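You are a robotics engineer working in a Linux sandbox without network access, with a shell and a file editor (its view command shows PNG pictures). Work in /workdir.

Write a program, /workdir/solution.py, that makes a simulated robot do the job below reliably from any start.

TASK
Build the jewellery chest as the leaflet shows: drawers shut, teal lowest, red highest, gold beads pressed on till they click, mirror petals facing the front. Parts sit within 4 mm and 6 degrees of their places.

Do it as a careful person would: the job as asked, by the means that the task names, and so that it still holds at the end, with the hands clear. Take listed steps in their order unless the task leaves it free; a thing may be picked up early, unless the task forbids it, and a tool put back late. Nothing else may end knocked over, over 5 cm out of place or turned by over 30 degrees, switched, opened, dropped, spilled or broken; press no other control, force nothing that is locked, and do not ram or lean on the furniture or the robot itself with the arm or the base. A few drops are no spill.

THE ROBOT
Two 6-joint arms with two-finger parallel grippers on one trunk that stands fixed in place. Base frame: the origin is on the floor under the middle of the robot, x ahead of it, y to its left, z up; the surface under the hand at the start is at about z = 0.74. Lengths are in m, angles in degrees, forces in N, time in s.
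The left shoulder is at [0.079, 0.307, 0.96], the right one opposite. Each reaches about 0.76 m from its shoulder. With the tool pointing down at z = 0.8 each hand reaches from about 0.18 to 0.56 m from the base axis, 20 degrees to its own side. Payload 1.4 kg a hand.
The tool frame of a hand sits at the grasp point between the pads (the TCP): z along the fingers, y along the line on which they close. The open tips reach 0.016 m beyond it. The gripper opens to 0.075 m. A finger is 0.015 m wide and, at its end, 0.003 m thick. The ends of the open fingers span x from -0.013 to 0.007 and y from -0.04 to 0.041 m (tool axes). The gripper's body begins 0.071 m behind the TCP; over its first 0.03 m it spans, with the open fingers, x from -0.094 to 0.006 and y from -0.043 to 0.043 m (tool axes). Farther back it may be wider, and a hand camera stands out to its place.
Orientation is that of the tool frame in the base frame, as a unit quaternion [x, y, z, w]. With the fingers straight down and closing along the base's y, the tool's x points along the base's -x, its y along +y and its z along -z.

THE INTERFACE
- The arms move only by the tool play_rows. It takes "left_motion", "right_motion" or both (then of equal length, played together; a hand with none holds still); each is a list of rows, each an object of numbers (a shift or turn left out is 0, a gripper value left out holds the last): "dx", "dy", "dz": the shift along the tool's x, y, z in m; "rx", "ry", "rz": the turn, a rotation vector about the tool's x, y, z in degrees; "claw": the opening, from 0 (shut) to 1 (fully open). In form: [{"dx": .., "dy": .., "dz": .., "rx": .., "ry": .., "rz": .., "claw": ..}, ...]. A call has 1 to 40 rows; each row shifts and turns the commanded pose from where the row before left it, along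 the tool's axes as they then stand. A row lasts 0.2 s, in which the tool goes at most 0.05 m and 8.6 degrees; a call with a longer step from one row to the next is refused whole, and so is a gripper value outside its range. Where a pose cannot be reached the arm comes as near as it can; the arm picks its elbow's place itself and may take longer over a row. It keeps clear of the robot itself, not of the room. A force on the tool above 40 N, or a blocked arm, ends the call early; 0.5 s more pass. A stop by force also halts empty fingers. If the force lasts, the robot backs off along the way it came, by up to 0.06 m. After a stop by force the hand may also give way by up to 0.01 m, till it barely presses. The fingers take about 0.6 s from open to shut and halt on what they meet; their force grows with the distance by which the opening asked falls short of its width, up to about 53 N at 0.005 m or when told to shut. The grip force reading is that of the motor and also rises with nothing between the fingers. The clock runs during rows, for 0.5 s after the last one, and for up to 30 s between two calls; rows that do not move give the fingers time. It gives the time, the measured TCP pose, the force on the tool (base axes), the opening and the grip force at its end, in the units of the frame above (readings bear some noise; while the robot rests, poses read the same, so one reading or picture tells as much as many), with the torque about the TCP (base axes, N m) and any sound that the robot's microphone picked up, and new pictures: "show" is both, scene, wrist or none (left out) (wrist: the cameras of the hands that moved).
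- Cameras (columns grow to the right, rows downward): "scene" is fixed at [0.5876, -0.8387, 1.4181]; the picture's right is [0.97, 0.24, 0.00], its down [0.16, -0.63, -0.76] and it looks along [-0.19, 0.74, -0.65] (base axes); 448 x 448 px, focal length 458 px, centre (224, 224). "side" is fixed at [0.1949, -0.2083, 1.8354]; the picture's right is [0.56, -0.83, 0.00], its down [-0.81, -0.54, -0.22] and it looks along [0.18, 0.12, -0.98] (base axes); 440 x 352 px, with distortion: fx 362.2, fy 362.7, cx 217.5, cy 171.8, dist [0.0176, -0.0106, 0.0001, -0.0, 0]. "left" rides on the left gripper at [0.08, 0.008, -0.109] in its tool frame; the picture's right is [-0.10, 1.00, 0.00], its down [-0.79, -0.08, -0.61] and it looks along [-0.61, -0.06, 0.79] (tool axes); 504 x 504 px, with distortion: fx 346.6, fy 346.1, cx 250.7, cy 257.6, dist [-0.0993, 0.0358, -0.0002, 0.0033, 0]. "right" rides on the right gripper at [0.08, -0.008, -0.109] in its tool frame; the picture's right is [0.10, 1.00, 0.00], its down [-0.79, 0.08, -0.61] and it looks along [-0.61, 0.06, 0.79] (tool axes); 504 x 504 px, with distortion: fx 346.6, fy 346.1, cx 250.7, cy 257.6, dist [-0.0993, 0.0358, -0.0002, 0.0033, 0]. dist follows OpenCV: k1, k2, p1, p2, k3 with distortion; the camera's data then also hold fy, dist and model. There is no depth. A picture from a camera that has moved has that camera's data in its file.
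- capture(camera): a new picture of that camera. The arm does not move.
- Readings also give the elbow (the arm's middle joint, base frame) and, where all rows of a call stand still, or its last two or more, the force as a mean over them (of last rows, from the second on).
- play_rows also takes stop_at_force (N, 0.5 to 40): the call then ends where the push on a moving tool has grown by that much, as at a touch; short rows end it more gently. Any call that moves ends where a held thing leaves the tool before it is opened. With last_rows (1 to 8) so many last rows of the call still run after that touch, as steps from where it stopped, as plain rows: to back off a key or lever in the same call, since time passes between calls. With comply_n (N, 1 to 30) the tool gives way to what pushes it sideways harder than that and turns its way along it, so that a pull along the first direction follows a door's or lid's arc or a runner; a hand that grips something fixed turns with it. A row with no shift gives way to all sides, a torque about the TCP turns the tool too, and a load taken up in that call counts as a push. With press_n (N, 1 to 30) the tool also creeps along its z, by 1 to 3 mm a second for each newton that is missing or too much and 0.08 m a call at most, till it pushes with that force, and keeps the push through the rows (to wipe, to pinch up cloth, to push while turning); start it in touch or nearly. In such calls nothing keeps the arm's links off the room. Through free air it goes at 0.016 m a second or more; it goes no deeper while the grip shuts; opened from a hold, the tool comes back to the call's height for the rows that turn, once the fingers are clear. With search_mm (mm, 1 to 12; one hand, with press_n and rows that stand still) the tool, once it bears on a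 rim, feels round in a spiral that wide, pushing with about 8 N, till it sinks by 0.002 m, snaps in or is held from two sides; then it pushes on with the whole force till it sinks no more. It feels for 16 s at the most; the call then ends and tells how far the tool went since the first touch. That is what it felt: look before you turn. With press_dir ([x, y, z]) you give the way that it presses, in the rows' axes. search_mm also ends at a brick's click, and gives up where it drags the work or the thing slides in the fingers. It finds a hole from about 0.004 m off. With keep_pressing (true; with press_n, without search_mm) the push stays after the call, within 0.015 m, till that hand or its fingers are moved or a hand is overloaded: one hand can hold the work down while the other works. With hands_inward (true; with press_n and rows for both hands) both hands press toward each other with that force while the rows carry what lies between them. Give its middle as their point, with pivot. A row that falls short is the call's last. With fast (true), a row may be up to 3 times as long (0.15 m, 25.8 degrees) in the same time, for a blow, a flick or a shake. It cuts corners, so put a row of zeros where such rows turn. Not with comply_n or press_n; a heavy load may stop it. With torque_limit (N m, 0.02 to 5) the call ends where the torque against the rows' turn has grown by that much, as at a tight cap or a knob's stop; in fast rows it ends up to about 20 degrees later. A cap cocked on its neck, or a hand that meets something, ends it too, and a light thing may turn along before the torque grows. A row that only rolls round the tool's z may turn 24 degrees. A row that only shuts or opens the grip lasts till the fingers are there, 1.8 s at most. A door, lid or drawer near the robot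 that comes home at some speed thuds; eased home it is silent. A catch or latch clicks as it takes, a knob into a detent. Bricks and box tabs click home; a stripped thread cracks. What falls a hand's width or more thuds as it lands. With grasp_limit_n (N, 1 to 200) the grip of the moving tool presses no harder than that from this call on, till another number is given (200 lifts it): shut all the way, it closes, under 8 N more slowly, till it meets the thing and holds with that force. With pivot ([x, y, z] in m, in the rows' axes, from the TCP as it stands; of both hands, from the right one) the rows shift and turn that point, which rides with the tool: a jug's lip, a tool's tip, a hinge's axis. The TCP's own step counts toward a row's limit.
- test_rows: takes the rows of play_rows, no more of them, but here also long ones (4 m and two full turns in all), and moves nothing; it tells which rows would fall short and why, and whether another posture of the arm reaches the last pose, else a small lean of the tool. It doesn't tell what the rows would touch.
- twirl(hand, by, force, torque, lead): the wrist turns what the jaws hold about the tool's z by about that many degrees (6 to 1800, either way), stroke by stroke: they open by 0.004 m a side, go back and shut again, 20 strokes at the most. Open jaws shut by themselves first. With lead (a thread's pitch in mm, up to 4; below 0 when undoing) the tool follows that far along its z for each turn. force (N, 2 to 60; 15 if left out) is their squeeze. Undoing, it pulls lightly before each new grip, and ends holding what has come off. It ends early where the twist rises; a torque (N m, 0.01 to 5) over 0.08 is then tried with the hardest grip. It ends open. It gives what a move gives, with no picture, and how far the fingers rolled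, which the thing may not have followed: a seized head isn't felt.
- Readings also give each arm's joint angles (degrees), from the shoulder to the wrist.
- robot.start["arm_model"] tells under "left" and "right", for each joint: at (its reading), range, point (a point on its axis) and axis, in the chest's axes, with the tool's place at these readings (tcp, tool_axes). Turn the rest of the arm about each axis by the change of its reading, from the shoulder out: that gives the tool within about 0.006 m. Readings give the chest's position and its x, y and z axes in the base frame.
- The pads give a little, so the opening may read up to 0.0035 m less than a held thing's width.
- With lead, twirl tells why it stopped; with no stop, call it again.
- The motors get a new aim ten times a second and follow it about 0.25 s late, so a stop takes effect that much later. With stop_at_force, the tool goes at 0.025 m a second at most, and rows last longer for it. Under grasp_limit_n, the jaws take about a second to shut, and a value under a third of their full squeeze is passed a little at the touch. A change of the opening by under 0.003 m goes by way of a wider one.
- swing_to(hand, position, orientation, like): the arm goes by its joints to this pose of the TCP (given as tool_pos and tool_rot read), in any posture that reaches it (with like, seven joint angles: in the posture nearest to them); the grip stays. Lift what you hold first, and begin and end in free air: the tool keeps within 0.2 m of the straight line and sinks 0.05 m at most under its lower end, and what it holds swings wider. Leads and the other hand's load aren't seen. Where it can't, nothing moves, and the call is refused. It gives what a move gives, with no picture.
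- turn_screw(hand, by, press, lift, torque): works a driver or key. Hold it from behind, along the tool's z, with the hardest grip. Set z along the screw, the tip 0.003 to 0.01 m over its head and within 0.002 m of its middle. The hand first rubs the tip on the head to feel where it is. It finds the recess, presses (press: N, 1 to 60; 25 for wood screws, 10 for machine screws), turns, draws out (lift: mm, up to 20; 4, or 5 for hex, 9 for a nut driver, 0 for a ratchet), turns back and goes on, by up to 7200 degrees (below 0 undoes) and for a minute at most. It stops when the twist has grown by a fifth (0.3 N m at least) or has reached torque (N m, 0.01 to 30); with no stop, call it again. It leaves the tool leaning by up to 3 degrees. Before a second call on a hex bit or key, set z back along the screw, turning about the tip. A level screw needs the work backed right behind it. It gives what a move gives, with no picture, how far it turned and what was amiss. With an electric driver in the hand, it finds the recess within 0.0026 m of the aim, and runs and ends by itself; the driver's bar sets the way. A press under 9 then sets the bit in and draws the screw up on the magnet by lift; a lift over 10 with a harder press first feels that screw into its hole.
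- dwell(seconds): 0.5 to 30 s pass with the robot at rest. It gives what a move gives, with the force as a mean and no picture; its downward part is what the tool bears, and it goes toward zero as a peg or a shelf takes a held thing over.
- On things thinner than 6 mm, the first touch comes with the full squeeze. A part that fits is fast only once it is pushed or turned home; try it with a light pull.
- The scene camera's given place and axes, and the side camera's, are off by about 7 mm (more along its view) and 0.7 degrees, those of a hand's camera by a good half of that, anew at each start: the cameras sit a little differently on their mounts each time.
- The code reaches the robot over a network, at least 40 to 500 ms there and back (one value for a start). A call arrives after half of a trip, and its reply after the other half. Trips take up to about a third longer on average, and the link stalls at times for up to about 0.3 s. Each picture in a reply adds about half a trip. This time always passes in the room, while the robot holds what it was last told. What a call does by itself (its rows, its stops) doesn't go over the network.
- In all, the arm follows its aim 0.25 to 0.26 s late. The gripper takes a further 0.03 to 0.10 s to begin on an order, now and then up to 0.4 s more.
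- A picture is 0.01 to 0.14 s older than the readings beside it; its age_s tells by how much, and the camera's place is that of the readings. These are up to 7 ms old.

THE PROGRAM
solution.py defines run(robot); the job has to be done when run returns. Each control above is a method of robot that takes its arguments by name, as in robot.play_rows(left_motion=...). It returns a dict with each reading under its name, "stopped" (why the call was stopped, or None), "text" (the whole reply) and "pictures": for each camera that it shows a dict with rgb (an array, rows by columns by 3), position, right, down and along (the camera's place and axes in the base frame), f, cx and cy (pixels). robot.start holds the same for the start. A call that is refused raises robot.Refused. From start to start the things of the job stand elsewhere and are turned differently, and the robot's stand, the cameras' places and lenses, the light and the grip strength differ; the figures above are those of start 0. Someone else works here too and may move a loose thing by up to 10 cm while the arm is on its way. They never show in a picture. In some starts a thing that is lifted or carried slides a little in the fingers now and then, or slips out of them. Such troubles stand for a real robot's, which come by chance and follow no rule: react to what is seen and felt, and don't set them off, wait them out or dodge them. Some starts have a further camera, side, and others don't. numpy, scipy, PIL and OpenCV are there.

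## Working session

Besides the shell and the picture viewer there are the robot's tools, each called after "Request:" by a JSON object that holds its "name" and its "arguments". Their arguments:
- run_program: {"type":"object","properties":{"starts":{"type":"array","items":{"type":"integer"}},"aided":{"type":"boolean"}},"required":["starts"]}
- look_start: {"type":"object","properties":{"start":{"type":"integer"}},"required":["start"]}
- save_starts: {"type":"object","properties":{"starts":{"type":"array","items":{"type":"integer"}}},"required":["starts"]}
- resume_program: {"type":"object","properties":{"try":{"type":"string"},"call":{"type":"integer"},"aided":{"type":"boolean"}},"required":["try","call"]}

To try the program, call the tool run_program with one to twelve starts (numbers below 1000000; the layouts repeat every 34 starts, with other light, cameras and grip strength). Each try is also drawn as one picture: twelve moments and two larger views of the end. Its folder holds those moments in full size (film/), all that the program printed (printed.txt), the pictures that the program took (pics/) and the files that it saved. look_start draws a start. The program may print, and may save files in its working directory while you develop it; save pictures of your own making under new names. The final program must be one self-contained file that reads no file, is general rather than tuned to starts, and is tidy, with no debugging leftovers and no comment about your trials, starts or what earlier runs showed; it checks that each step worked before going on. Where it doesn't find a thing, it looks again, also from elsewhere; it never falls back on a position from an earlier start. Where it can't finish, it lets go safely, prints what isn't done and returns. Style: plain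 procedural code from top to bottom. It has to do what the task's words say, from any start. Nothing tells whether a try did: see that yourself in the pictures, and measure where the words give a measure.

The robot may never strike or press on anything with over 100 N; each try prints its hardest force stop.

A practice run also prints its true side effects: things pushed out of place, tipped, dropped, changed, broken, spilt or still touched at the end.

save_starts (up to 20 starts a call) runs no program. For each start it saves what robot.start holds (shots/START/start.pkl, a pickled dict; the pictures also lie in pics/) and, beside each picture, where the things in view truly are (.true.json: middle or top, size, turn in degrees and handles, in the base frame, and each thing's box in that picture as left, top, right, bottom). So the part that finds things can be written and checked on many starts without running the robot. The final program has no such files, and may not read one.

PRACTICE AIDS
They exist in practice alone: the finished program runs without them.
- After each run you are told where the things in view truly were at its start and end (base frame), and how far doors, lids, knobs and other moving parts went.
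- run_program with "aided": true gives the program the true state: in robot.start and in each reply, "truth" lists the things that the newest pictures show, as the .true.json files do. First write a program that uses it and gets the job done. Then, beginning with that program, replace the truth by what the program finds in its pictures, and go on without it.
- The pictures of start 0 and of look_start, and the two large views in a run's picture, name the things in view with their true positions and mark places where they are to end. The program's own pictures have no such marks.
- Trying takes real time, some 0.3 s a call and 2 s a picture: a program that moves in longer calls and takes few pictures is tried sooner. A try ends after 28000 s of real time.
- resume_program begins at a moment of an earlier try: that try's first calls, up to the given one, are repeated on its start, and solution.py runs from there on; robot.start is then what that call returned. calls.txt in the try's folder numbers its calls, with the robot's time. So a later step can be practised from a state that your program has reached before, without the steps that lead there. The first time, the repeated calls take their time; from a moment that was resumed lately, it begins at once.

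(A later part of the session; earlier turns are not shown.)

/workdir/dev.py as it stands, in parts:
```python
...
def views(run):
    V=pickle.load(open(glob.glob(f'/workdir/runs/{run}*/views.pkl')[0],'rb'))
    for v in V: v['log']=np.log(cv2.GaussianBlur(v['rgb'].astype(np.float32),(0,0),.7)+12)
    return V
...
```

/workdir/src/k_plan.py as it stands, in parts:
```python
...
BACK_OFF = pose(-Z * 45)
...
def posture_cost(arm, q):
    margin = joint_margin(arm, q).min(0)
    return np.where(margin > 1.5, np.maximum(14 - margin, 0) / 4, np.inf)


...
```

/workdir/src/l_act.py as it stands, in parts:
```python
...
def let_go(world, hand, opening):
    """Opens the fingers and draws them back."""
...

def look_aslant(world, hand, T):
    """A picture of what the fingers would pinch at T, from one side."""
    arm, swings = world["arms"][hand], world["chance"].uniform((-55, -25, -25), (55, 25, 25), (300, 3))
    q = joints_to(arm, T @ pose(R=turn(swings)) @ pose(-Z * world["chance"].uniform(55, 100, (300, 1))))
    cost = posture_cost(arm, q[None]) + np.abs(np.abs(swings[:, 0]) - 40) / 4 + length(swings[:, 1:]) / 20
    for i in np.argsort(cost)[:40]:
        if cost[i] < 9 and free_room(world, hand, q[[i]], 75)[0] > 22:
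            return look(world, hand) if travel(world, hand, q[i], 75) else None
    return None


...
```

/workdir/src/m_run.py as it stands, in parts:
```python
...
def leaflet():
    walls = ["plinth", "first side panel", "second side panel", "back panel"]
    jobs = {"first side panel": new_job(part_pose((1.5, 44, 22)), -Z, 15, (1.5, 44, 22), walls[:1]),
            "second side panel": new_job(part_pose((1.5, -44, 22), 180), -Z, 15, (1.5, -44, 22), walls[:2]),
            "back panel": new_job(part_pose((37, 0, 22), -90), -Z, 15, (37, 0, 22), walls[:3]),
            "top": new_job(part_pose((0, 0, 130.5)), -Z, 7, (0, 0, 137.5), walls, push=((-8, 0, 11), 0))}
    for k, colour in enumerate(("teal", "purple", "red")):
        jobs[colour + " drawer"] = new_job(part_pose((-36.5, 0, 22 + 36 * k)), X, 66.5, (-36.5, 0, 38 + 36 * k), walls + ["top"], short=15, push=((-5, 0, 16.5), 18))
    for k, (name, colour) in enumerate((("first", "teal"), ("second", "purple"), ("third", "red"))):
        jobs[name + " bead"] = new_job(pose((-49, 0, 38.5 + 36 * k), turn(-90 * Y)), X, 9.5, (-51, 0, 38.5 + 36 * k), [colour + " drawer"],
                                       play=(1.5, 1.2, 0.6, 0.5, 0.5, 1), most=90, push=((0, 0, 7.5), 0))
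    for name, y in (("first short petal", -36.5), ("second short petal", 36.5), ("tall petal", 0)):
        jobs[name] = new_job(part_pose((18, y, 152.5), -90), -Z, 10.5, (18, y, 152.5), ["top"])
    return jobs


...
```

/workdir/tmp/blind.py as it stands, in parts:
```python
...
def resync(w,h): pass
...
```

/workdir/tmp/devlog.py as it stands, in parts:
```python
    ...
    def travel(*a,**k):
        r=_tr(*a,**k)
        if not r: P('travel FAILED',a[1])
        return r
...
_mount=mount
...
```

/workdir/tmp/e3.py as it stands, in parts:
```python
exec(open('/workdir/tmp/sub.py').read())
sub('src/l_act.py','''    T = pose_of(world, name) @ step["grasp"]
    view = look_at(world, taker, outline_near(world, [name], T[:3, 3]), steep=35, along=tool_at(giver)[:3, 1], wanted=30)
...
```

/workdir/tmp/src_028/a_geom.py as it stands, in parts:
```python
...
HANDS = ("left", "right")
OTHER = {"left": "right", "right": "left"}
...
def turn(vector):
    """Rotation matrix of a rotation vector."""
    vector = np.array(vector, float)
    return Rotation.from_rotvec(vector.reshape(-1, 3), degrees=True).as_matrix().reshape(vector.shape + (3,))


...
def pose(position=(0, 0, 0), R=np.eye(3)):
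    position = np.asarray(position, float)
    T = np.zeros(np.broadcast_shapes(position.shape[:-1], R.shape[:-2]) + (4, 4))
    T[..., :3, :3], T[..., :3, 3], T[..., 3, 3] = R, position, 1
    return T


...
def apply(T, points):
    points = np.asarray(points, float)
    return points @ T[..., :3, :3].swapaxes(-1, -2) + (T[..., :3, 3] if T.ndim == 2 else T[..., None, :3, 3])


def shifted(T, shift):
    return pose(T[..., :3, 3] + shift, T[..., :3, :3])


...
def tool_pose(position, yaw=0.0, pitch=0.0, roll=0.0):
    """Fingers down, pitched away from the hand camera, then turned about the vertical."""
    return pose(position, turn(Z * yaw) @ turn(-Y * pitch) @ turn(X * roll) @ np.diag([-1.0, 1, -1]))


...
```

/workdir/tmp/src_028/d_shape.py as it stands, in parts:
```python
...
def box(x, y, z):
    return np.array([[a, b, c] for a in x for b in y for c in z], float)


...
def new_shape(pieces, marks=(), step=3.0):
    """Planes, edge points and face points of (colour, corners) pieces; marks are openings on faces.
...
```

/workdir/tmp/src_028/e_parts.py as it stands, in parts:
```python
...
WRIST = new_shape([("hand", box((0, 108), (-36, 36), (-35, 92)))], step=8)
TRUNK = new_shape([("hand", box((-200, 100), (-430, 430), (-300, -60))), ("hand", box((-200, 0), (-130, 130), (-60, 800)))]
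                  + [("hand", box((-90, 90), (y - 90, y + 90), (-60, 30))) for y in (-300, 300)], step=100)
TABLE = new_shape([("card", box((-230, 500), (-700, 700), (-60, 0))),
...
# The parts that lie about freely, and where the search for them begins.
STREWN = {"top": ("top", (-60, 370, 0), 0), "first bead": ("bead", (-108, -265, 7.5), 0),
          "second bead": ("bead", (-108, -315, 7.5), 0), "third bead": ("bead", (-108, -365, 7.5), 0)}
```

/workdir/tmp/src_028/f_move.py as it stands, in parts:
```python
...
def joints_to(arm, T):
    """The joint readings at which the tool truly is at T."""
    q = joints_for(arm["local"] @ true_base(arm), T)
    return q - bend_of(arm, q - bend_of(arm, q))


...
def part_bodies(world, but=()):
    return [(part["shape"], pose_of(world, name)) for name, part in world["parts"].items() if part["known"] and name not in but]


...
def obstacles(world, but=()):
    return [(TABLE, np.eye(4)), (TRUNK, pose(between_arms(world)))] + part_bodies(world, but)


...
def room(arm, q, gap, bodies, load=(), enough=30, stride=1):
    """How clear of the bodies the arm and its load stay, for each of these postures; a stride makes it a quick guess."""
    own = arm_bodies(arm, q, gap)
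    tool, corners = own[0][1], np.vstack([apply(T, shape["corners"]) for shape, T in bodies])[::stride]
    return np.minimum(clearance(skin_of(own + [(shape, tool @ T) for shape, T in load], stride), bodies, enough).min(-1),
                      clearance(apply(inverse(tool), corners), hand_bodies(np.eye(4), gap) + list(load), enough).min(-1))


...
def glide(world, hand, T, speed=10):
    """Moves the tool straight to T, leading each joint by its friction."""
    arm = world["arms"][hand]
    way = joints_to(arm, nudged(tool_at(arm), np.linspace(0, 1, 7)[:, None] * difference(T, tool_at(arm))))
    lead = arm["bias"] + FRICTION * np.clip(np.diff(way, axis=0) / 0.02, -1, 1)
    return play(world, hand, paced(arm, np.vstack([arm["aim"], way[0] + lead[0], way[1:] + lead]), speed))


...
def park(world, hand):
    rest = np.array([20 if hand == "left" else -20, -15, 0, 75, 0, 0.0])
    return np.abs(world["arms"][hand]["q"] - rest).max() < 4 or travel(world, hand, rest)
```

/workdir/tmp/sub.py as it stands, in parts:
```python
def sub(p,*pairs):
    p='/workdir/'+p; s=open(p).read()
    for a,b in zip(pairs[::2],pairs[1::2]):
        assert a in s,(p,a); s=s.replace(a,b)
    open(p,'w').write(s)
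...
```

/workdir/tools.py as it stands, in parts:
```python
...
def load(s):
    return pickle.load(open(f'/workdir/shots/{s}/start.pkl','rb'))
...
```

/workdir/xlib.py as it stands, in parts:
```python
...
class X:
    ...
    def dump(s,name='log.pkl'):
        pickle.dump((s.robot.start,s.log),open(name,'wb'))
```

```bash
cd /workdir && cat src/c_view.py src/d_shape.py && cat mk.py tmp/devlog.py lg build.py
```

```text
# ---------------------------------------------------------------- pictures

GRID = 20.0
GRID_PHASE = np.array([2.0, 0.0])


def new_view(picture):
    """A picture with its lens data, and the camera's pose in the robot's frame as it is given."""
    lens = np.array([[picture["f"], 0, picture["cx"]], [0, picture.get("fy", picture["f"]), picture["cy"]], [0, 0, 1.0]])
    rgb = np.ascontiguousarray(picture["rgb"][..., :3])
    return {"rgb": rgb, "log": np.log(cv2.GaussianBlur(rgb.astype(np.float32), (0, 0), 0.7) + 12),
            "lens": lens, "dist": np.array(picture.get("dist", np.zeros(5)), float),
            "given": given_pose(picture)}


def rays_of(view, pixels):
    """Directions, in the camera's axes, in which these pixels look."""
    flat = cv2.undistortPointsIter(np.asarray(pixels, float).reshape(-1, 1, 2), view["lens"], view["dist"],
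                                   None, None, (3, 20, 1e-9)).reshape(-1, 2)
    return np.c_[flat, np.ones(len(flat))]


def pixels_of(view, points, camera=None):
    """Where points of the work frame show in the picture."""
    local = apply(inverse(view["pose"] if camera is None else camera), points)
    depth = np.maximum(local[..., 2], 1.0)
    x, y = local[..., 0] / depth, local[..., 1] / depth
    (k1, k2, p1, p2, k3), lens = view["dist"], view["lens"]
    r2 = np.minimum(x * x + y * y, 2.0)
    scale = 1 + r2 * (k1 + r2 * (k2 + r2 * k3))
    return np.stack([lens[0, 0] * (x * scale + 2 * p1 * x * y + p2 * (r2 + 2 * x * x)) + lens[0, 2],
                     lens[1, 1] * (y * scale + 2 * p2 * x * y + p1 * (r2 + 2 * y * y)) + lens[1, 2]], -1)


def sample(image, pixels):
    """Interpolated values of an image at an array of pixels."""
    pixels = np.asarray(pixels, np.float32)
    flat = pixels.reshape(-1, 2)
    flat = np.pad(flat, ((0, -len(flat) % 256 or 256), (0, 0))).reshape(-1, 256, 2)
    values = cv2.remap(image, flat[..., 0], flat[..., 1], cv2.INTER_LINEAR, borderMode=cv2.BORDER_REPLICATE)
    return values.reshape((-1,) + image.shape[2:])[:pixels.size // 2].reshape(pixels.shape[:-1] + image.shape[2:])


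def in_picture(view, pixels, margin=3):
    rows, columns = view["rgb"].shape[:2]
    return ((pixels > margin) & (pixels < np.array([columns, rows]) - 1 - margin)).all(-1)


def pale_lines(view):
    """Points on thin pale lines over an even, cool ground, with the lines' normals."""
    grey = np.log(view["rgb"].astype(np.float32).mean(2) + 8)
    gx, gy, xx, xy, yy = (ndimage.gaussian_filter(grey, 1.2, order=order)
                          for order in ((0, 1), (1, 0), (0, 2), (1, 1), (2, 0)))
    half = np.hypot((xx - yy) / 2, xy)
    across, along = (xx + yy) / 2 - half, (xx + yy) / 2 + half
    angle = np.arctan2(2 * xy, xx - yy) / 2 + np.pi / 2
    nx, ny = np.cos(angle), np.sin(angle)
    offset = -(gx * nx + gy * ny) / np.minimum(across, -1e-6)
    crest = (across < -0.008) & (np.abs(along) < -0.35 * across) & (np.abs(offset) * np.maximum(abs(nx), abs(ny)) <= 0.5)
    rows, columns = np.nonzero(crest)
    normals = np.c_[nx[crest], ny[crest]]
    pixels = np.c_[columns, rows] + offset[crest][:, None] * normals
    one, middle, two = (sample(view["log"], pixels + side * normals) for side in (-3.5, 0, 3.5))
    ground = (one + two) / 2
    contrast = (middle - ground).mean(1)
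    good = (in_picture(view, pixels, 4) & (np.abs(one - two).max(1) < 0.09) & (contrast > 0.025) & (contrast < 0.5)
            & (ground[:, 0] - ground[:, 2] < 0.25))
    return pixels[good], normals[good]


def grid_fit(view, pixels, normals, guess, spread):
    """The camera's pose from the board's grid, up to whole squares, and its weight matrix.

    spread tells how far off the guess may be in mm and degrees.  Gives None without enough grid."""
    if len(pixels) < 80:
        return None
    rays = rays_of(view, pixels)
    planes = unit(cross(rays, rays_of(view, pixels + normals[:, ::-1] * [-1, 1])))
    R, centre = guess[:3, :3], guess[:3, 3].copy()
    for width in np.geomspace(max(0.04, np.radians(3 * spread[1])), 0.03, 10):
        outer = planes @ R.T
        across = (np.abs(outer[:, 1]) > np.abs(outer[:, 0])).astype(int)
        miss, A = outer[np.arange(len(outer)), 1 - across], cross(outer, np.eye(3)[1 - across])
        trust, prior = (1 + (miss / width) ** 2) ** -2, 100 / spread[1] ** 4
        pull = prior * np.radians(turn_of(R @ guess[:3, :3].T))
        R = turn(-np.degrees(np.linalg.solve(A.T @ (A * trust[:, None]) + prior * np.eye(3), A.T @ (trust * miss) + pull))) @ R
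    outer = rays @ R.T
    keep = (np.abs(miss) < 0.12) & (outer[:, 2] < -0.15 * length(outer))
    rays, across, slopes = rays[keep], across[keep], outer[keep, :2] / -outer[keep, 2:]
    if len(rays) < 80:
        return None
    apart = length(slopes[::len(rays) // 40, None] - slopes) * centre[2]
    apart = apart[np.minimum(*[((apart < 45) & (across == k)).sum(1) for k in (0, 1)]).argmax()]
    heights = centre[2] + np.arange(-3 * spread[0], 3 * spread[0] + 0.1, 0.5)
    waves = np.stack([np.exp(2j * np.pi / GRID * heights[:, None] * slopes[(apart < 60) & (across == k), k]).sum(1)
                      for k in (0, 1)], 1)
    best = np.abs(waves).sum(1).argmax()
    place = GRID_PHASE - np.angle(waves[best]) * GRID / (2 * np.pi)
    centre = np.r_[place + GRID * np.round((centre[:2] - place) / GRID), heights[best]]
    each, phase, direction = np.arange(len(rays)), GRID_PHASE[across], np.eye(3)[1 - across]
    for reach, width in zip((60, 60, 80, 110, 150, 200, 280, 900, 900, 900), (6, 4, 4, 3, 3, 3, 3, 2, 1.5, 1.5)):
        outer = rays @ R.T
        hit = centre[across] - centre[2] * outer[each, across] / outer[:, 2]
        to_line = np.zeros_like(outer)
        to_line[each, across], to_line[:, 2] = np.round((hit - phase) / GRID) * GRID + phase - centre[across], -centre[2]
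        plane = cross(to_line, direction)
        scale = view["lens"][0, 0] / length((plane @ R)[:, :2])
        miss = (plane * outer).sum(1) * scale
        A = np.c_[cross(outer, direction), np.radians(cross(outer, plane))] * scale[:, None]
        trust = np.clip(1 - (miss / width) ** 2, 0, 1) ** 2 * (apart < reach)
        H = A.T @ (A * trust[:, None])
        step = -np.linalg.solve(H + np.diag([0.02] * 3 + [1.0] * 3), A.T @ (trust * miss))
        centre, R = centre + step[:3], turn(step[3:]) @ R
    hits = np.abs(miss) < 0.8
    if hits.mean() < 0.75 or min((hits & (across == k)).sum() for k in (0, 1)) < 30:
        return None
    return pose(centre, R), H


# ---------------------------------------------------------------- shapes made of convex pieces

def box(x, y, z):
    return np.array([[a, b, c] for a in x for b in y for c in z], float)


def plate(outline, y):
    """An outline of (half width, height) pairs, mirrored in x, between two values of y."""
    return np.array([[side * half, b, z] for half, z in outline for side in (-1, 1) for b in y], float)


def lathed(outline, sides=16):
    """An outline of (radius, height) pairs, turned about z."""
    angles = np.arange(sides) * 2 * np.pi / sides
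    return np.array([[r * np.cos(a), r * np.sin(a), z] for r, z in outline for a in angles])


def spaced(a, b, step):
    count = max(1, int(round(length(b - a) / step)))
    return a + (np.arange(count)[:, None] + 0.5) / count * (b - a)


def colour_of(colour, normal):
    return "card" if colour == "faced" and abs(normal[1]) < 0.9 else colour


def new_shape(pieces, marks=(), step=3.0):
    """Planes, edge points and face points of (colour, corners) pieces; marks are openings on faces.

    A row of edges holds a point, the edge's direction, and the normals of the two faces there.
    A colour that is "faced" is so on its two broad sides only, and plain card around the rim."""
    planes, edges, faces = [], [], []
    for colour, corners in list(pieces) + list(marks):
        hull = ConvexHull(corners)
        normals, own = hull.equations[:, :3], np.unique(hull.equations.round(5) + 0.0, axis=0)
        planes.append(own)
        for i, triangle in enumerate(hull.simplices):
            for k, j in enumerate(hull.neighbors[i]):
                a, b = corners[np.delete(triangle, k)]
                if j > i and normals[i] @ normals[j] < 0.999 and length(b - a) > 0.8:
                    colours = [colour_of(colour, normal) for normal in normals[[i, j]]]
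                    edges += [(len(planes) - 1, colours, [p, unit(b - a), normals[i], normals[j]]) for p in spaced(a, b, step)]
        for plane in own if len(planes) <= len(pieces) else []:
            rim = corners[np.abs(corners @ plane[:3] + plane[3]) < 0.01]
            u = unit(rim[1] - rim[0])
            axes = np.array([u, cross(plane[:3], u)])
            low, high = ((rim - rim[0]) @ axes.T).min(0), ((rim - rim[0]) @ axes.T).max(0)
            spots = np.stack(np.meshgrid(*[spaced(low[[k]], high[[k]], 2 * step) for k in (0, 1)]), -1).reshape(-1, 2)
            spots = rim[0] + spots @ axes
            spots = spots[(spots @ own[:, :3].T + own[:, 3]).max(1) < 0.01]
            faces += [(colour, [p, plane[:3]]) for p in (spots if len(spots) else [rim.mean(0)])]
    most = max(map(len, planes))
    corners = np.vstack([corners for _, corners in pieces])
    shape = {"planes": np.array([np.resize(own, (most, 4)) for own in planes[:len(pieces)]]),
             "pieces": [each for _, each in pieces], "corners": corners, "low": corners.min(0), "high": corners.max(0)}
    owner, colours, edges = (np.array(column) for column in zip(*edges))
    across = 0.3 * (edges[:, 2] - edges[:, 3])
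    bare = np.minimum(distance_to(shape, edges[:, 0] + across), distance_to(shape, edges[:, 0] - across)) > 0.001
    bare |= (owner >= len(pieces)) & (distance_to(shape, edges[:, 0]) > 0.01)
    shape["edges"], shape["edge colours"] = edges[bare], colours[bare]
    colours, faces = (np.array(column) for column in zip(*faces))
    bare = distance_to(shape, faces[:, 0] + 0.2 * faces[:, 1]) > 0.1
    shape["faces"], shape["face colours"] = faces[bare], colours[bare]
    shape["skin"] = np.vstack([corners, shape["edges"][::2, 0], shape["faces"][::2, 0]])
    return shape


def distance_to(shape, points):
    """At least this far are points, given in the shape's frame, from it; below zero inside."""
    planes = shape["planes"]
    heights = points @ planes[..., :3].reshape(-1, 3).T + planes[..., 3].ravel()
    return heights.reshape((len(points),) + planes.shape[:2]).max(2).min(1)


def clearance(points, bodies, enough=30.0):
    """Each point's distance from the nearest of the (shape, pose) bodies, up to `enough`."""
    flat = points.reshape(-1, 3)
    gaps, low, high = np.full(len(flat), float(enough)), flat.min(0), flat.max(0)
    for shape, T in bodies:
        corners = apply(T, shape["corners"])
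        if (corners.min(0) - enough < high).all() and (corners.max(0) + enough > low).all():
            near = np.nonzero(((flat > corners.min(0) - enough) & (flat < corners.max(0) + enough)).all(1))[0]
            gaps[near] = np.minimum(gaps[near], distance_to(shape, apply(inverse(T), flat[near])))
    return gaps.reshape(points.shape[:-1])


def hidden(points, eye, bodies, margin):
    """Which of the points the bodies, grown by the margin, hide from the eye."""
    blocked, rays = np.zeros(len(points), bool), unit(points - eye)
    for shape, T in bodies:
        middle, radius = apply(T, (shape["low"] + shape["high"]) / 2) - eye, length(shape["high"] - shape["low"]) / 2
        near = np.nonzero(~blocked & (length(cross(rays, middle)) < radius + 5))[0]
        normals, offsets = shape["planes"][..., :3], shape["planes"][..., 3] - margin
        here = np.tensordot(apply(inverse(T), points[near]), normals, (1, 2)) + offsets
        there = normals @ apply(inverse(T), eye) + offsets
        share = here / np.where(here == there, 1e-9, here - there)
        enter = np.where(here > 0, np.where(there < 0, share, 2), 0).max(2)
        leave = np.where((here <= 0) & (there > 0), share, 1).min(2)
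        blocked[near] = (enter < leave).any(1)
    return blocked
"""mk.py [--from RUN job] [--stop job] [extra files]: builds a dev solution; prints the call to resume from"""
import sys,glob,pickle,base64,zlib
a=sys.argv[1:]; tail=''
src=''.join(open(f).read() for f in sorted(glob.glob('/workdir/src/*.py')))+'\n\n'+open('/workdir/tmp/devlog.py').read()
while a:
    if a[0]=='--from':
        d=glob.glob(f'/workdir/runs/{a[1]}*')[0]; C=pickle.load(open(d+'/check.pkl','rb')); n=[k for k in C if k.startswith(a[2])][0]; t,state=C[n]
        tail+='RESUME=%r\n'%base64.b64encode(zlib.compress(pickle.dumps((n,state))))
        calls=[l.split() for l in open(d+'/calls.txt') if l.strip()]
        print(d,t,[c for c in calls if abs(float(c[1])-t)<0.06]); a=a[3:]
    elif a[0]=='--stop': tail+='STOP=[k for k in leaflet() if k.startswith(%r)][0]\n'%a[1]; a=a[2:]
    else: src+='\n\n'+open(a[0]).read(); a=a[1:]
src+='\n'+tail; compile(src,'solution.py','exec'); open('/workdir/solution.py','w').write(src)
import pickle, traceback, time, base64, zlib
np.set_printoptions(suppress=True,precision=2,linewidth=200)
VIEWS=[]; DEPTH=[0]; W=[None]
LOG=open('log.txt','w')
def P(*a): print(' '*DEPTH[0]+'%.0f'%(W[0]['reply']['t'] if W[0] else 0),*a,file=LOG,flush=True)
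def said(world):
    r=world['reply']; return [l for l in r['text'].split('\n') if l and not l.startswith(('left_','right_','t:','chest','left joints','right joints','truth'))]
def show_truth(world,*keys):
    for t in world['reply'].get('truth',[]):
        if any(k in t['name'] for k in keys): print('   truth',t['name'],t['centre'],t['size'],t['yaw'],t['tilt'],t['foot_top_z'])
def brief(x):
    if isinstance(x,np.ndarray) and x.shape==(4,4): return 'T'+brief(np.r_[x[:3,3],turn_of(x)])
    if isinstance(x,np.ndarray) and x.shape==(6,6): return 'sd'+brief(np.sqrt(np.abs(np.diag(x))))
    if isinstance(x,np.ndarray): return str(x.round(1).tolist()).replace(', ',' ').replace('-0.0','0').replace('.0','') if x.size<8 else 'arr'
    if isinstance(x,(float,np.floating)): return '%.2f'%x
    if isinstance(x,(str,int,bool,np.bool_)) or x is None: return str(x)
    if isinstance(x,tuple): return '('+','.join(map(brief,x))+')'
    return '.'
def traced(name,enter=True):
    f=globals()[name]
    def g(*a,**k):
        if enter: P('>',name,*[brief(x) for x in a if brief(x)!='.'])
        DEPTH[0]+=1; t=time.process_time()
        try: r=f(*a,**k)
        finally: DEPTH[0]-=1
        t=time.process_time()-t
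        if not enter or r is False: P('<',name,*([] if enter else [x for x in a if isinstance(x,str)]),brief(r),'cpu %.1f'%t if t>3 else '')
        return r
    globals()[name]=g
_look=look
def look(world,hand,*a,**k):
    v=_look(world,hand,*a,**k); arm=world['arms'][hand]
    VIEWS.append({**{k:v[k] for k in('rgb','pose','lens','dist','camera','placed','doubt','hand')},'ground':world.get(hand+' ground'),'state':state_of(world),'t':world['reply']['t'],'truth':world['reply'].get('truth')})
    VIEWS[-1]['hand']=[T for _,T in v['hand']]; v['no']=len(VIEWS)-1
    P(f'look#{len(VIEWS)-1}',hand[0],'' if v['placed'] else 'UNPLACED',brief(v.get('miss')))
    return v
_fit=fit_bodies
def fit_bodies(sights,bodies,doubt):
    r=_fit(sights,bodies,doubt); kind=lambda sh:([k for k,s in SHAPES.items() if s is sh]+['?'])[0]
    P('fit',*[v.get('no') for v,_ in sights],kind(bodies[0][0]),brief(difference(r[0],bodies[0][1])),'%.2f'%r[1])
    for view,_ in sights:
        if 'no' in view: VIEWS[view['no']].setdefault('fits',[]).append((view['pose'],[(kind(sh),r[0]@inverse(bodies[0][1])@T) for sh,T in bodies]))
    return r
_note=note
def note(world,reply):
    W[0]=world; r=_note(world,reply); s=[l for l in said(world) if not l.startswith(('Moved','ok','done'))]
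    if reply.get('stopped') or any(k in reply.get('text','') for k in ('click','thud','short by','sound','heard','left the')): P('!!',reply.get('stopped'),s)
    return r
_stroke=stroke
def stroke(world,hand,T,way,back,beyond=0.0):
    r=_stroke(world,hand,T,way,back,beyond); n,job=CUR; Tn=tool_at(world['arms'][hand])
    tip=apply(Tn@inverse(T),job['mouth'])-job['mouth'] if beyond else None
    P('stroke',hand[0],brief(difference(Tn,T)),'' if r else 'FAILED',*(['tip',brief(tip)] if beyond else [])); return r
_claw=set_claw
def set_claw(world,hand,gap):
    _claw(world,hand,gap); P('claw',hand,brief(float(gap)),'->',brief(world['arms'][hand]['gap']))
_plan=plan
def plan(world,name,*a):
    t=time.process_time(); st=_plan(world,name,*a)
    P('plan',name,'%.1fs'%(time.process_time()-t),st and [(s['hand'],*s['grasp'][:3,3].round().astype(int).tolist(),*s['grasp'][:3,2].round(1).tolist(),int(s['width'])) for s in st]); return st
_shove=shove
def shove(world,hand,way,distance,most):
    global play
    old=play; arm=world['arms'][hand]; T0=tool_at(arm)
    def play(w,h,aims,*a,**k):
        r=old(w,h,aims,*a,**k); P('  push',brief(difference(tool_at(arm),T0)),'lead',brief(difference(tool_at(arm,arm['aim']-arm['bias']),tool_at(arm))),'F',w['reply'][h+'_contact_force']); return r
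    P('shove',brief(float(distance)))
    try: return _shove(world,hand,way,distance,most)
    finally: play=old
def state_of(world):
    return pickle.loads(pickle.dumps({**{k:v for k,v in world.items() if k not in('robot','reply','parts') and 'grasps' not in k},'parts':{n:{k:v for k,v in p.items() if k!='shape'} for n,p in world['parts'].items()}}))
_peck=peck
def peck(world,name,job,*a):
    r=_peck(world,name,job,*a); P('pecked',brief(difference(pose_of(world,name),a[0]))); return r
def restore(robot,state):
    w={'chance':np.random.default_rng(0),**state,'robot':robot}; w['parts']={n:dict(p,shape=SHAPES[p['kind']]) for n,p in state['parts'].items()}; note(w,robot.start); return w
for _n in ('find','pick','hand_over','put','take_aim','peck','grip','let_go','press','seat','rub','drive'): traced(_n)
for _n in ('travel',): 
    _tr=travel
    def travel(*a,**k):
        r=_tr(*a,**k)
        if not r: P('travel FAILED',a[1])
        return r
_insp=inspect
def inspect(world,name,job,goal):
    r=_insp(world,name,job,goal); P('inspect',brief(r),brief(difference(world['parts'][name]['pose'],goal))); return r
CHECK={}; CUR=[None,None]
_mount=mount
def mount(world,name,job):
    CHECK[name]=(world['reply']['t'],state_of(world)); P('=====',name)
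    CUR[:]=name,job
    if name==globals().get('STOP'): return False
    return _mount(world,name,job)
_run=run
def run(robot):
    try:
        if 'RESUME' in globals():
            first,state=pickle.loads(zlib.decompress(base64.b64decode(RESUME))); world=restore(robot,state)
            jobs=leaflet(); names=list(jobs)
            for name in names[names.index(first):]:
                if not mount(world,name,jobs[name]): print('Not done:',name); break
            for hand in HANDS: park(world,hand)
        else: _run(robot)
    except Exception: print(traceback.format_exc())
    pickle.dump(VIEWS,open('views.pkl','wb')); pickle.dump(CHECK,open('check.pkl','wb'))
TRIES=3
#!/bin/bash
# lg RUN [from-pattern] : compact log (free strokes hidden)
f=$(ls /workdir/runs/$1*/log.txt | head -1)
awk -v p="${2:-.}" '$0~p{on=1} on' $f | grep -v 'stroke . \[[^t]*$' | grep -v '> grip\|> let_go' | cut -c1-${W:-130} | head -${3:-70}
import sys,glob
src=''.join(open(f).read() for f in sorted(glob.glob('/workdir/src/*.py')))
for f in sys.argv[1:]: src+='\n\n'+open(f).read()
compile(src,'solution.py','exec')
open('/workdir/solution.py','w').write(src)
print(len(src.split('\n')),'lines')
```

```bash
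cd /workdir && cat dev.py tmp/blind.py tmp/t29.py tmp/sub.py tmp/smoke.py tmp/t21.py; ls; ls runs 2>/dev/null | tail -8
```

```text
import sys,glob; sys.path.insert(0,'/workdir')
from tools import *
for _f in sorted(glob.glob('/workdir/src/*.py')): exec(compile(open(_f).read(),_f,'exec'),globals())
np.set_printoptions(suppress=True,precision=2,linewidth=200)
def rect(view,origin,u,v,nu,nv,res=.25,tick=10):
    "image with rows along -v, columns along u; nu=(min,max)"
    U,V=np.meshgrid(np.arange(nu[0],nu[1],res),np.arange(nv[1],nv[0],-res))
    P=np.array(origin,float)+U[...,None]*np.array(u)+V[...,None]*np.array(v)
    q=pixels_of(view,P).astype(np.float32)
    im=cv2.remap(view['rgb'],q[...,0],q[...,1],cv2.INTER_CUBIC)
    im=(255*(im/255.)**.75).astype(np.uint8)
    for a in range(int(np.ceil(nu[0]/tick))*tick,int(nu[1]),tick):
        c=int(round((a-nu[0])/res)); cv2.putText(im,str(a),(c-8,12),0,.35,(255,0,0))
        for b in range(int(np.ceil(nv[0]/tick))*tick,int(nv[1]),tick):
            r=int(round((nv[1]-b)/res)); cv2.drawMarker(im,(c,r),(255,0,0),cv2.MARKER_CROSS,4)
    for b in range(int(np.ceil(nv[0]/tick))*tick,int(nv[1]),tick): cv2.putText(im,str(b),(0,int(round((nv[1]-b)/res))+4),0,.35,(255,0,0))
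    return im
def views(run):
    V=pickle.load(open(glob.glob(f'/workdir/runs/{run}*/views.pkl')[0],'rb'))
    for v in V: v['log']=np.log(cv2.GaussianBlur(v['rgb'].astype(np.float32),(0,0),.7)+12)
    return V
def overlay(view,bodies,screens=(),k=2,crop=None,colour=(255,0,0),gamma=.7):
    im=up((255*(view['rgb']/255.)**gamma).astype(np.uint8),k)
    for i,(sh,T) in enumerate(bodies):
        px=edge_evidence(view,sh,T,T[:3,3],list(screens)+list(bodies[:i])+list(bodies[i+1:]),np.zeros(1))[3]
        for p in (px+.5)*k-.5: cv2.circle(im,(int(p[0]*8),int(p[1]*8)),6,colour,-1,cv2.LINE_AA,3)
    return im if crop is None else im[crop[1]*k:crop[3]*k,crop[0]*k:crop[2]*k]

def revive(v):
    "world and view of a saved look"
    st=pickle.loads(pickle.dumps(v['state'])); w=dict(st); w['parts']={n:dict(p,shape=SHAPES[p['kind']]) for n,p in st['parts'].items()}
    v=dict(v); a=w['arms'][v['camera']]; v['hand']=hand_bodies(tool_at(a),a['gap'])[:3]; add_tones(w,v,v['ground']); return w,v
def shown(v,k=1,crop=None,model=False):
    "saved view with its fits drawn"
    w,v=revive(v); im=up((255*(v['rgb']/255.)**.7).astype(np.uint8),k)
    F=[(v['pose'],[(p['kind'],pose_of(w,n)) for n,p in w['parts'].items() if p['known']])] if model else v.get('fits',[])
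    for (T,bodies),col in zip(F,[(255,0,0),(0,255,0),(0,80,255),(255,255,0)]*3):
        u=dict(v,pose=T); B=[(SHAPES[n],P) for n,P in bodies]
        for i,(sh,P) in enumerate(B):
            px=edge_evidence(u,sh,P,P[:3,3],B[:i]+B[i+1:]+v['hand'],np.zeros(1))[3]
            for p in (px+.5)*k-.5: cv2.circle(im,(int(p[0]*8),int(p[1]*8)),5,col,-1,cv2.LINE_AA,3)
    return im if crop is None else im[int(crop[1]*k):int(crop[3]*k),int(crop[0]*k):int(crop[2]*k)]
"blind kinematic run: python blind.py start... [-v] [-f job]"
exec(open('/workdir/dev.py').read())
import time
FRICTION[:]=0
args=sys.argv[1:]; VERB='-v' in args
FROM=args[args.index('-f')+1] if '-f' in args else None
ROWS=[0]; EXPECT=[0]; NOTES=[]; LOOKS=[0]
def play(world,hand,aims,claw=None,**o):
    a=world['arms'][hand]; a['aim']=np.array(aims[-1]); a['q']=a['aim']-a['bias']; ROWS[0]+=len(aims)+3
    if claw is not None: a['gap']=max(claw,EXPECT[0]) if claw==0 else claw
    return True
def resync(w,h): pass
def look(world,hand): LOOKS[0]+=1; return {'placed':True,'camera':hand,'hand':[]}
def refit(world,view,name,doubt,T=None): return world['parts'][name]['pose'] if T is None else T
def see_held(*a,**k): return True
def anchor(*a): return True
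def shove(world,hand,way,distance,most):
    a=world['arms'][hand]; held=held_by(world,hand)
    d=min(distance,(JOB['goal']-pose_of(world,held[0]))[:3,3]@way) if held else distance-3
    play(world,hand,[joints_to(a,shifted(tool_at(a),d*way))+a['bias']]); return d
_grip=grip
def grip(world,name,step,opening):
    EXPECT[0]=step['width']-.5
    try: return _grip(world,name,step,opening)
    finally: EXPECT[0]=0
CPU={}
def wrap(n,bad=lambda r:r is None or r is False):
    f=globals()[n]
    def g(*a,**k):
        t=time.process_time(); r=f(*a,**k); CPU[n]=CPU.get(n,0)+time.process_time()-t
        if bad(r): NOTES.append(n+' FAILED')
        if n=='plan' and r: NOTES.append(' '.join('%s%s'%(s['hand'][0],s['grasp'][:3,3].round().astype(int).tolist()) for s in r).replace(', ',' ')+' %.0fs'%(time.process_time()-t))
        return r
    globals()[n]=g
for n in ('travel','viewpoint','look_aslant','plan','press','pick','hand_over','put','seat','arrive'): wrap(n)
def blind_world(s,seed=0):
    class R: start=load(s)
    w=new_world(R); org=origin(s); rng=np.random.default_rng(s+seed); w['reply']={'text':''}
    for a in w['arms'].values(): a['board']=pose(org); a['stray']=False; a['error'][OFFSET]=rng.normal(size=6)*ERROR_SPREAD[OFFSET]
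    beads=[n for n in STREWN if 'bead' in n]; tb=[]
    for t in truth(s):
        c=np.array(t['centre'])*1000-org
        if 'chest top' in t['name']: w['parts']['top']['pose']=part_pose(c*(1,1,0),t['yaw']+90)
        if 'bead' in t['name']: tb.append(c)
    for n,c in zip(beads,sorted(tb,key=lambda c:-c[1])): w['parts'][n]['pose']=part_pose((c[0],c[1],7.5))
    for p in w['parts'].values(): p['known']=p['sure']=True
    return w,org
TRIES=1; cache={}
if __name__=='__main__':
  for s in [int(a) for a in args if a.isdigit()]:
    w,org=blind_world(s); w.update(cache); CPU.clear(); ROWS[0]=LOOKS[0]=0; out=[]; on=FROM is None
    for h in HANDS: park(w,h)
    for name,JOB in leaflet().items():
        on=on or name.startswith(FROM); NOTES.clear()
        ok=mount(w,name,JOB) if on else True
        if VERB and on or not ok or any('FAILED' in n for n in NOTES): out.append('   %-18s %s %s'%(name,'ok' if ok else 'NOT DONE',' | '.join(NOTES)))
        w['parts'][name].update(pose=JOB['goal'],holder=None)
        if not ok:
            for h in HANDS: a=w['arms'][h]; a['q']=a['aim']=np.array([20 if h=='left' else -20,-15,0,75,0,0.])
    print(s,org.round(),between_arms(w).round(),'robot %.0fs looks %d cpu'%(ROWS[0]*.2,LOOKS[0]),{k:int(CPU[k]) for k in ('travel','viewpoint','plan')}); print('\n'.join(out),flush=True)
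    cache={k:v for k,v in w.items() if 'grasps' in k}
"why a plan fails: t29.py start job"
import sys; A=sys.argv[1:]; sys.argv=['x']; __name__='x'
exec(open('/workdir/tmp/blind.py').read())
J=leaflet(); cache={}
for s,job in zip(A[::2],A[1::2]):
    w,org=blind_world(int(s)); w.update(cache); n=[k for k in J if k.startswith(job)][0]
    for k in list(J)[:list(J).index(n)]: w['parts'][k]['pose']=J[k]['goal']
    for h in HANDS: a=w['arms'][h]; a['q']=a['aim']=np.array([20 if h=='left' else -20,-15,0,75,0,0.])
    j=J[n]; goal=shifted(j['goal'],-max(j['short'],0)*j['way']); part=w['parts'][n]
    G,W,C=grasps_for(w,part['kind']); B=obstacles(w,[n]); print('start',s,n,org,len(G))
    for end,P,clear in (('pick',part['pose'],30*Z),('put',goal,-(j['entry']-max(j['short'],0)+j['hover']+3)*j['way'])):
        for h,a in w['arms'].items():
            T=P@G; q=joints_to(a,np.stack([T,T@BACK_OFF,shifted(T,clear)])); m=joint_margin(a,q).min(0); out=[]
            for i in np.argsort(-m)[:150]:
                if m[i]<-12: break
                r=min(room(a,q[:2,i],W[i]+8,B).min(),room(a,q[2:,i],W[i],B).min()) if m[i]>-12 else -99
                qq=np.vstack([q[:,i],q[:,i]+bend_of(a,q[:,i])]); mm=np.minimum(qq-LIMITS[:,0],LIMITS[:,1]-qq).min(0)
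                out.append((min(m[i],r),'%s z%s w%d m%.0f(j%d) r%.0f'%(G[i][:3,3].round().astype(int).tolist(),T[i][:3,2].round(1).tolist(),W[i],m[i],mm.argmin()+1,r)))
            out.sort(reverse=True); print(' ',end,h[0],sum(o[0]>1.5 for o in out),' | '.join(o[1] for o in out[:2]).replace(', ',' ').replace('-0.0','0'))
    cache={k:v for k,v in w.items() if 'grasps' in k}
def sub(p,*pairs):
    p='/workdir/'+p; s=open(p).read()
    for a,b in zip(pairs[::2],pairs[1::2]):
        assert a in s,(p,a); s=s.replace(a,b)
    open(p,'w').write(s)
def swap(p,name,new):
    "replaces a top-level function"
    import re
    p='/workdir/'+p; s=open(p).read(); i=s.index('def '+name+'('); m=re.search(r'\n\n\n(?=\S)',s[i:]); j=i+m.start()+1 if m else len(s)
    open(p,'w').write(s[:i]+new.strip('\n')+'\n'+s[j:])
exec(open('/workdir/dev.py').read())
class R: start=load(0)
w=new_world(R)
for h in HANDS: measure_seat(w['arms'][h],R.start['pictures'][h]); print(w['arms'][h]['error'][SEAT])
exec(open('/workdir/dev.py').read())
V=views(sys.argv[1])
save(grid([shown(V[int(i)],1) for i in sys.argv[2:]],3 if len(sys.argv)>6 else 2,sys.argv[2:]),'a.png')
__pycache__
build.py
dev.py
kin.py
lg
mk.py
pics
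runs
shots
solution.py
src
start0
tmp
tools.py
vis0.py
xlib.py
027_start0
027_start2
027_start3
027_start9
028_start0
028_start2
028_start3
028_start9
```

```bash
cd /workdir && python - <<'E'
import sys; sys.path.insert(0,'tmp')
from sub import *
sub('src/e_parts.py','''TRUNK = new_shape([("hand", box((-200, 100), (-430, 430), (-300, -60))), ("hand", box((-200, 0), (-130, 130), (-60, 800)))]
                  + [("hand", box((-90, 90), (y - 90, y + 90), (-60, 30))) for y in (-300, 300)], step=100)''',
'''TRUNK = new_shape([("hand", box((-200, 100), (-425, 425), (-175, -100))), ("hand", box((-200, 0), (-130, 130), (-300, 800)))]
                  + [("hand", box((-90, 90), (y - 90, y + 90), (-100, 30))) for y in (-300, 300)], step=100)''')
E
tail -3 runs/028_start0/calls.txt; tail -25 runs/028_start0/log.txt | cut -c1-150; (OMP_NUM_THREADS=1 python tmp/t29.py 1 teal 1 purple 1 red 6 teal 6 purple 6 red | cut -c1-220)
```

```text
423 897.0 s play_rows
424 906.9 s play_rows
425 907.6 s play_rows
 870 > press red drawer
  874 stroke l [1 0.8 0.3 0.1 0.1 0] 
  874 look#63 l UNPLACED None
  876 stroke l [-0.1 -0.8 1.5 -0.3 -0.2 0] 
  878 stroke l [0.6 1.3 -1.3 0.5 0.2 0] 
  880 stroke l [-0.1 0.5 0 -0.1 0 0.1] 
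  880 shove 10.99
  881   push [5.2 0.3 -0.7 0.2 0 0.2] lead [1.7 -0.3 -2.5 0.7 0.3 -0.4] F [-0.5, 0.4, -0.3]
  882   push [10.4 -0.8 0.3 -0.1 -0.1 0.1] lead [1.8 0.7 -3.4 0.8 0.4 -0.3] F [-1.4, 2.0, 1.4]
  882   push [13.4 -1.5 2.4 -0.2 -0.3 0.1] lead [4 1.8 -5.6 1 0.6 -0.4] F [-3.0, 2.6, 1.7]
 884 look#64 l UNPLACED None
 884 fit 64 plinth [2.5 -1.2 -0.3 0 0.2 0] 0.99
 884 fit 64 red [-1.8 0.3 0.1 0.1 -0.2 -0.1] 0.88
 884 inspect True [-2.8 1 0.8 0.1 -2.6 -0.2]
 884 > press red drawer
  889 stroke l [-0.3 0.2 -0.9 -0.2 -0.2 0] 
  889 look#65 l UNPLACED None
  891 stroke l [-0.2 -1.3 -1.4 0.2 0.2 0.2] 
  893 stroke l [0 0.4 1 0 -0.3 -0.2] 
  893 shove 10.77
  894   push [5.2 0.6 -0.3 0.1 0.1 0.1] lead [1.7 -0.6 -3 0.8 0.2 -0.3] F [-1.2, 1.0, 0.9]
  894   push [10.2 0.2 0.6 0 0 -0.1] lead [2 -0.4 -3.8 0.8 0.3 -0.1] F [-1.1, 2.8, 0.7]
  895   push [13 -0.4 2.8 -0.1 -0.2 0] lead [4.2 0.2 -6.3 0.9 0.5 -0.2] F [-2.6, 1.8, 1.5]
897 < seat False cpu 8.3
897 plan red drawer 0.5s None
start 1 teal drawer [ 453. -100.  748.] 62
  pick l 0 
  pick r 26 [18 -38 34] z[0.0 0.0 -1.0] w3 m45(j4) r18 | [18 38 34] z[0.0 0.0 -1.0] w3 m44(j4) r18
  put l 0 [-22 0 18] z[0.9 0.0 -0.5] w6 m32(j5) r-3 | [13 38 32] z[0.6 0.0 -0.8] w3 m47(j3) r-7
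  put r 0 [-22 0 18] z[0.9 0.0 -0.5] w6 m18(j3) r-3 | [13 -38 32] z[0.6 0.0 -0.8] w3 m33(j3) r-7
start 1 purple drawer [ 453. -100.  748.] 62
  pick l 0 
  pick r 25 [18 -38 34] z[0.0 0.0 -1.0] w3 m28(j4) r18 | [18 38 34] z[0.0 0.0 -1.0] w3 m27(j4) r18
  put l 0 [-20 0 23] z[0.6 0.0 -0.8] w6 m39(j3) r-2 | [13 -38 32] z[0.6 0.0 -0.8] w3 m11(j3) r-5
  put r 0 [-20 0 23] z[0.6 0.0 -0.8] w6 m37(j3) r-2 | [18 -38 34] z[0.1 0.0 -1.0] w3 m28(j4) r-5
start 1 red drawer [ 453. -100.  748.] 62
  pick l 0 
  pick r 25 [18 38 34] z[0.0 0.0 -1.0] w3 m27(j4) r18 | [18 -38 34] z[0.0 0.0 -1.0] w3 m24(j4) r18
  put l 2 [-21 0 22] z[0.6 0.0 -0.8] w6 m40(j4) r12 | [-20 0 23] z[0.6 0.0 -0.8] w6 m34(j4) r9
  put r 2 [-21 0 22] z[0.6 0.0 -0.8] w6 m37(j3) r12 | [-20 0 23] z[0.6 0.0 -0.8] w6 m41(j3) r9
start 6 teal drawer [ 453. -150.  748.] 62
  pick l 0 
  pick r 26 [18 38 34] z[0.0 0.0 -1.0] w3 m45(j4) r18 | [18 -38 34] z[0.0 0.0 -1.0] w3 m45(j4) r18
  put l 0 [-22 0 18] z[0.9 0.0 -0.5] w6 m31(j5) r-2 | [13 38 32] z[0.6 0.0 -0.8] w3 m30(j3) r-7
  put r 0 [13 -38 32] z[0.6 0.0 -0.8] w3 m26(j3) r-7 | [13 38 32] z[0.6 0.0 -0.8] w3 m37(j3) r-7
start 6 purple drawer [ 453. -150.  748.] 62
  pick l 0 
  pick r 26 [18 38 34] z[0.0 0.0 -1.0] w3 m28(j4) r18 | [18 -38 34] z[0.0 0.0 -1.0] w3 m27(j4) r18
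  put l 0 [-20 0 23] z[0.6 0.0 -0.8] w6 m17(j3) r-2 | [13 38 32] z[0.6 0.0 -0.8] w3 m26(j3) r-5
  put r 0 [-20 0 23] z[0.6 0.0 -0.8] w6 m28(j3) r-2 | [18 -38 34] z[0.1 0.0 -1.0] w3 m31(j4) r-5
start 6 red drawer [ 453. -150.  748.] 62
  pick l 0 
  pick r 23 [18 38 34] z[0.0 0.0 -1.0] w3 m25(j4) r18 | [18 38 34] z[0.1 0.0 -1.0] w3 m35(j4) r17
  put l 2 [-21 0 22] z[0.6 0.0 -0.8] w6 m19(j3) r12 | [-20 0 23] z[0.6 0.0 -0.8] w6 m9(j3) r9
  put r 2 [-21 0 22] z[0.6 0.0 -0.8] w6 m29(j3) r12 | [-20 0 23] z[0.6 0.0 -0.8] w6 m33(j3) r9
```

```bash
cd /workdir && python - <<'E'
import sys; sys.path.insert(0,'tmp')
from sub import *
sub('tmp/devlog.py',"            jobs=leaflet(); names=list(jobs)\n","            jobs=leaflet(); names=list(jobs)\n            if state.get('resync'):\n                for h in HANDS: resync(world,h)\n")
exec(open('dev.py').read())
V=views('028_start0'); st=V[65]['state']; st['parts']['red drawer']['pose']=leaflet()['red drawer']['goal']; st['resync']=True; st['watcher']=None
for n,p in st['parts'].items(): print(n,p['pose'][:3,3].round(),p['sure'],p['holder'])
C=pickle.load(open('runs/028_start0/check.pkl','rb')); C['first bead']=(907.6,st); C['first short petal']=(907.6,st); pickle.dump(C,open('runs/028_start0/check.pkl','wb'))
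E
python mk.py --from 028_start0 "first bead"; OMP_NUM_THREADS=1 timeout 500 python tmp/blind.py 0 -v -f "first bead"
```

```text
jig [0. 0. 0.] True None
plinth [0. 0. 0.] True None
first side panel [ 2. 44. 22.] True None
second side panel [  2. -44.  22.] True None
back panel [37.  0. 22.] True None
tall petal [-114.  136.   13.] True None
first short petal [-113.  194.   13.] True None
second short petal [-114.  252.   13.] True None
teal drawer [-36.   0.  22.] True None
purple drawer [-36.   0.  58.] True None
red drawer [-36.   0.  94.] True None
top [  0.   0. 130.] True None
first bead [-109. -265.    8.] True None
second bead [-115. -306.    8.] True None
third bead [-109. -365.    8.] True None
/workdir/runs/028_start0 907.6 [['425', '907.6', 's', 'play_rows']]
0 [ 503. -150.  748.] [-443.  150.  212.] robot 236s looks 24 cpu {'travel': 9, 'viewpoint': 5, 'plan': 9}
   first bead         ok r[-6 0 10] 3s
   second bead        ok r[2 0 12] 2s
   third bead         ok r[1 0 12] 2s
   first short petal  ok r[0 -4 31] 1s
   second short petal ok r[0 -4 31] 1s
   tall petal         ok l[-4 0 50] 1s
```

Request:
{"name": "resume_program", "arguments": {"try": "028_start0", "call": 425, "aided": false}}

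```text
start 0: the program ran to its end; ended at 1037 s after 50 calls; force stops 0; side effects: chest knob is still touched; picture: runs/029_start0/film.png
truly, at the start (base frame, m): chest side panel middle [0.53, -0.018, 0.816], turned 0.0 degrees; chest side panel middle [0.53, 0.04, 0.816], turned 0.0 degrees; chest back panel middle [0.53, 0.101, 0.816], turned 0.0 degrees; marble chest top middle [0.409, 0.253, 0.759], turned -28.0 degrees; teal chest drawer middle [0.403, -0.315, 0.765], turned -90.0 degrees; purple chest drawer middle [0.533, -0.315, 0.765], turned -90.0 degrees; red chest drawer middle [0.533, -0.445, 0.765], turned -90.0 degrees; tall crest petal middle [0.391, -0.016, 0.791], turned 0.0 degrees; short crest petal middle [0.39, 0.042, 0.779], turned 0.0 degrees; short crest petal middle [0.39, 0.1, 0.779], turned 0.0 degrees; gold drawer bead middle [0.395, -0.415, 0.755], turned -90.0 degrees; gold drawer bead middle [0.389, -0.456, 0.755], turned -72.0 degrees; gold drawer bead middle [0.395, -0.515, 0.755], turned -90.0 degrees; grey project board middle [0.455, -0.15, 0.753], turned -90.0 degrees; marble chest plinth middle [0.503, -0.15, 0.759], turned -90.0 degrees
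truly, at the end (base frame, m): chest side panel middle [0.573, -0.028, 0.772], turned -16.0 degrees; chest side panel middle [0.409, -0.224, 0.754], turned 35.0 degrees; chest back panel middle [0.559, -0.22, 0.77], turned 21.0 degrees; marble chest top middle [0.545, -0.273, 0.766], turned -178.0 degrees; teal chest drawer middle [0.418, -0.158, 0.772], turned -85.0 degrees; purple chest drawer middle [0.515, -0.122, 0.787], turned -60.0 degrees; red chest drawer middle [0.557, -0.449, 0.765], turned -90.0 degrees; tall crest petal middle [0.413, -0.02, 0.791], turned 0.0 degrees; short crest petal middle [0.412, 0.038, 0.779], turned 0.0 degrees; short crest petal middle [0.412, 0.096, 0.779], turned 0.0 degrees; gold drawer bead middle [0.323, -0.39, 1.102], turned -140.0 degrees; gold drawer bead middle [0.412, -0.46, 0.755], turned -72.0 degrees; gold drawer bead middle [0.418, -0.519, 0.755], turned -90.0 degrees
Not done: first bead
```

```bash
cd /workdir && python - <<'E'
import sys; sys.path.insert(0,'tmp')
from sub import *
sub('src/l_act.py','''def look_aslant(''','''def set_down(world, name):
    """Lays a held part on a free patch of the board, as low as the hand allows, and lets go."""
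    part, chance, count = world["parts"][name], world["chance"], 4000
    hand, arm, shape = part["holder"], world["arms"][part["holder"]], part["shape"]
    yaw, pitch, roll = chance.uniform((-100, -20, -115), (100, 90, 115), (count, 3)).T[..., None]
    T = pose(chance.uniform((-170, -370, 0), (70, 370, 0), (count, 3)), turn(yaw * Z) @ turn(pitch * -Y) @ tool_pose((0, 0, 0))[:3, :3] @ turn(roll * Z))
    heights = apply(T @ part["pose"], shape["corners"])[..., 2]
    T = shifted(T, (2 - heights.min(1))[:, None] * Z)
    q, others = joints_to(arm, np.stack([T, T @ BACK_OFF, shifted(T, 35 * Z)])), part_bodies(world, [name])
    cost = posture_cost(arm, q) + np.ptp(heights, axis=1) / 5
    for i in [i for i in np.argsort(cost)[:300] if cost[i] < np.inf]:
        if (room(arm, q[:, i], arm["gap"], others, [(shape, part["pose"])]).min() > 25
                and room(arm, q[:, i], arm["gap"] + 14, obstacles(world, [name])).min() > 3
                and park(world, OTHER[hand]) and travel(world, hand, q[2, i])):
            glide(world, hand, T[i])
            break
    let_go(world, hand, arm["gap"] + 14)
    part.update(sure=False, fallen=True)


def look_aslant(''')
sub('tmp/devlog.py','''    return _mount(world,name,job)
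''','''    r=_mount(world,name,job)
    if not r and ('bead' in name or 'petal' in name):
        print('Not done:',name)
        if world['parts'][name]['holder']: set_down(world,name)
        return True
    return r
''')
sub('tmp/devlog.py',"'rub','drive'): traced","'rub','drive','set_down'): traced")
E
python tmp/smoke.py; python mk.py; (OMP_NUM_THREADS=1 nohup python tmp/blind.py 7 24 4 23 12 > tmp/blind1.txt 2>&1 &) ; sleep 170; cat tmp/blind1.txt
```

```text
[-1.77  2.86  1.3   0.    0.    0.  ]
[-2.73 -2.05 -3.03  0.    0.    0.  ]
7 [503. -50. 748.] [-443.   50.  212.] robot 761s looks 70 cpu {'travel': 54, 'viewpoint': 24, 'plan': 26}
```

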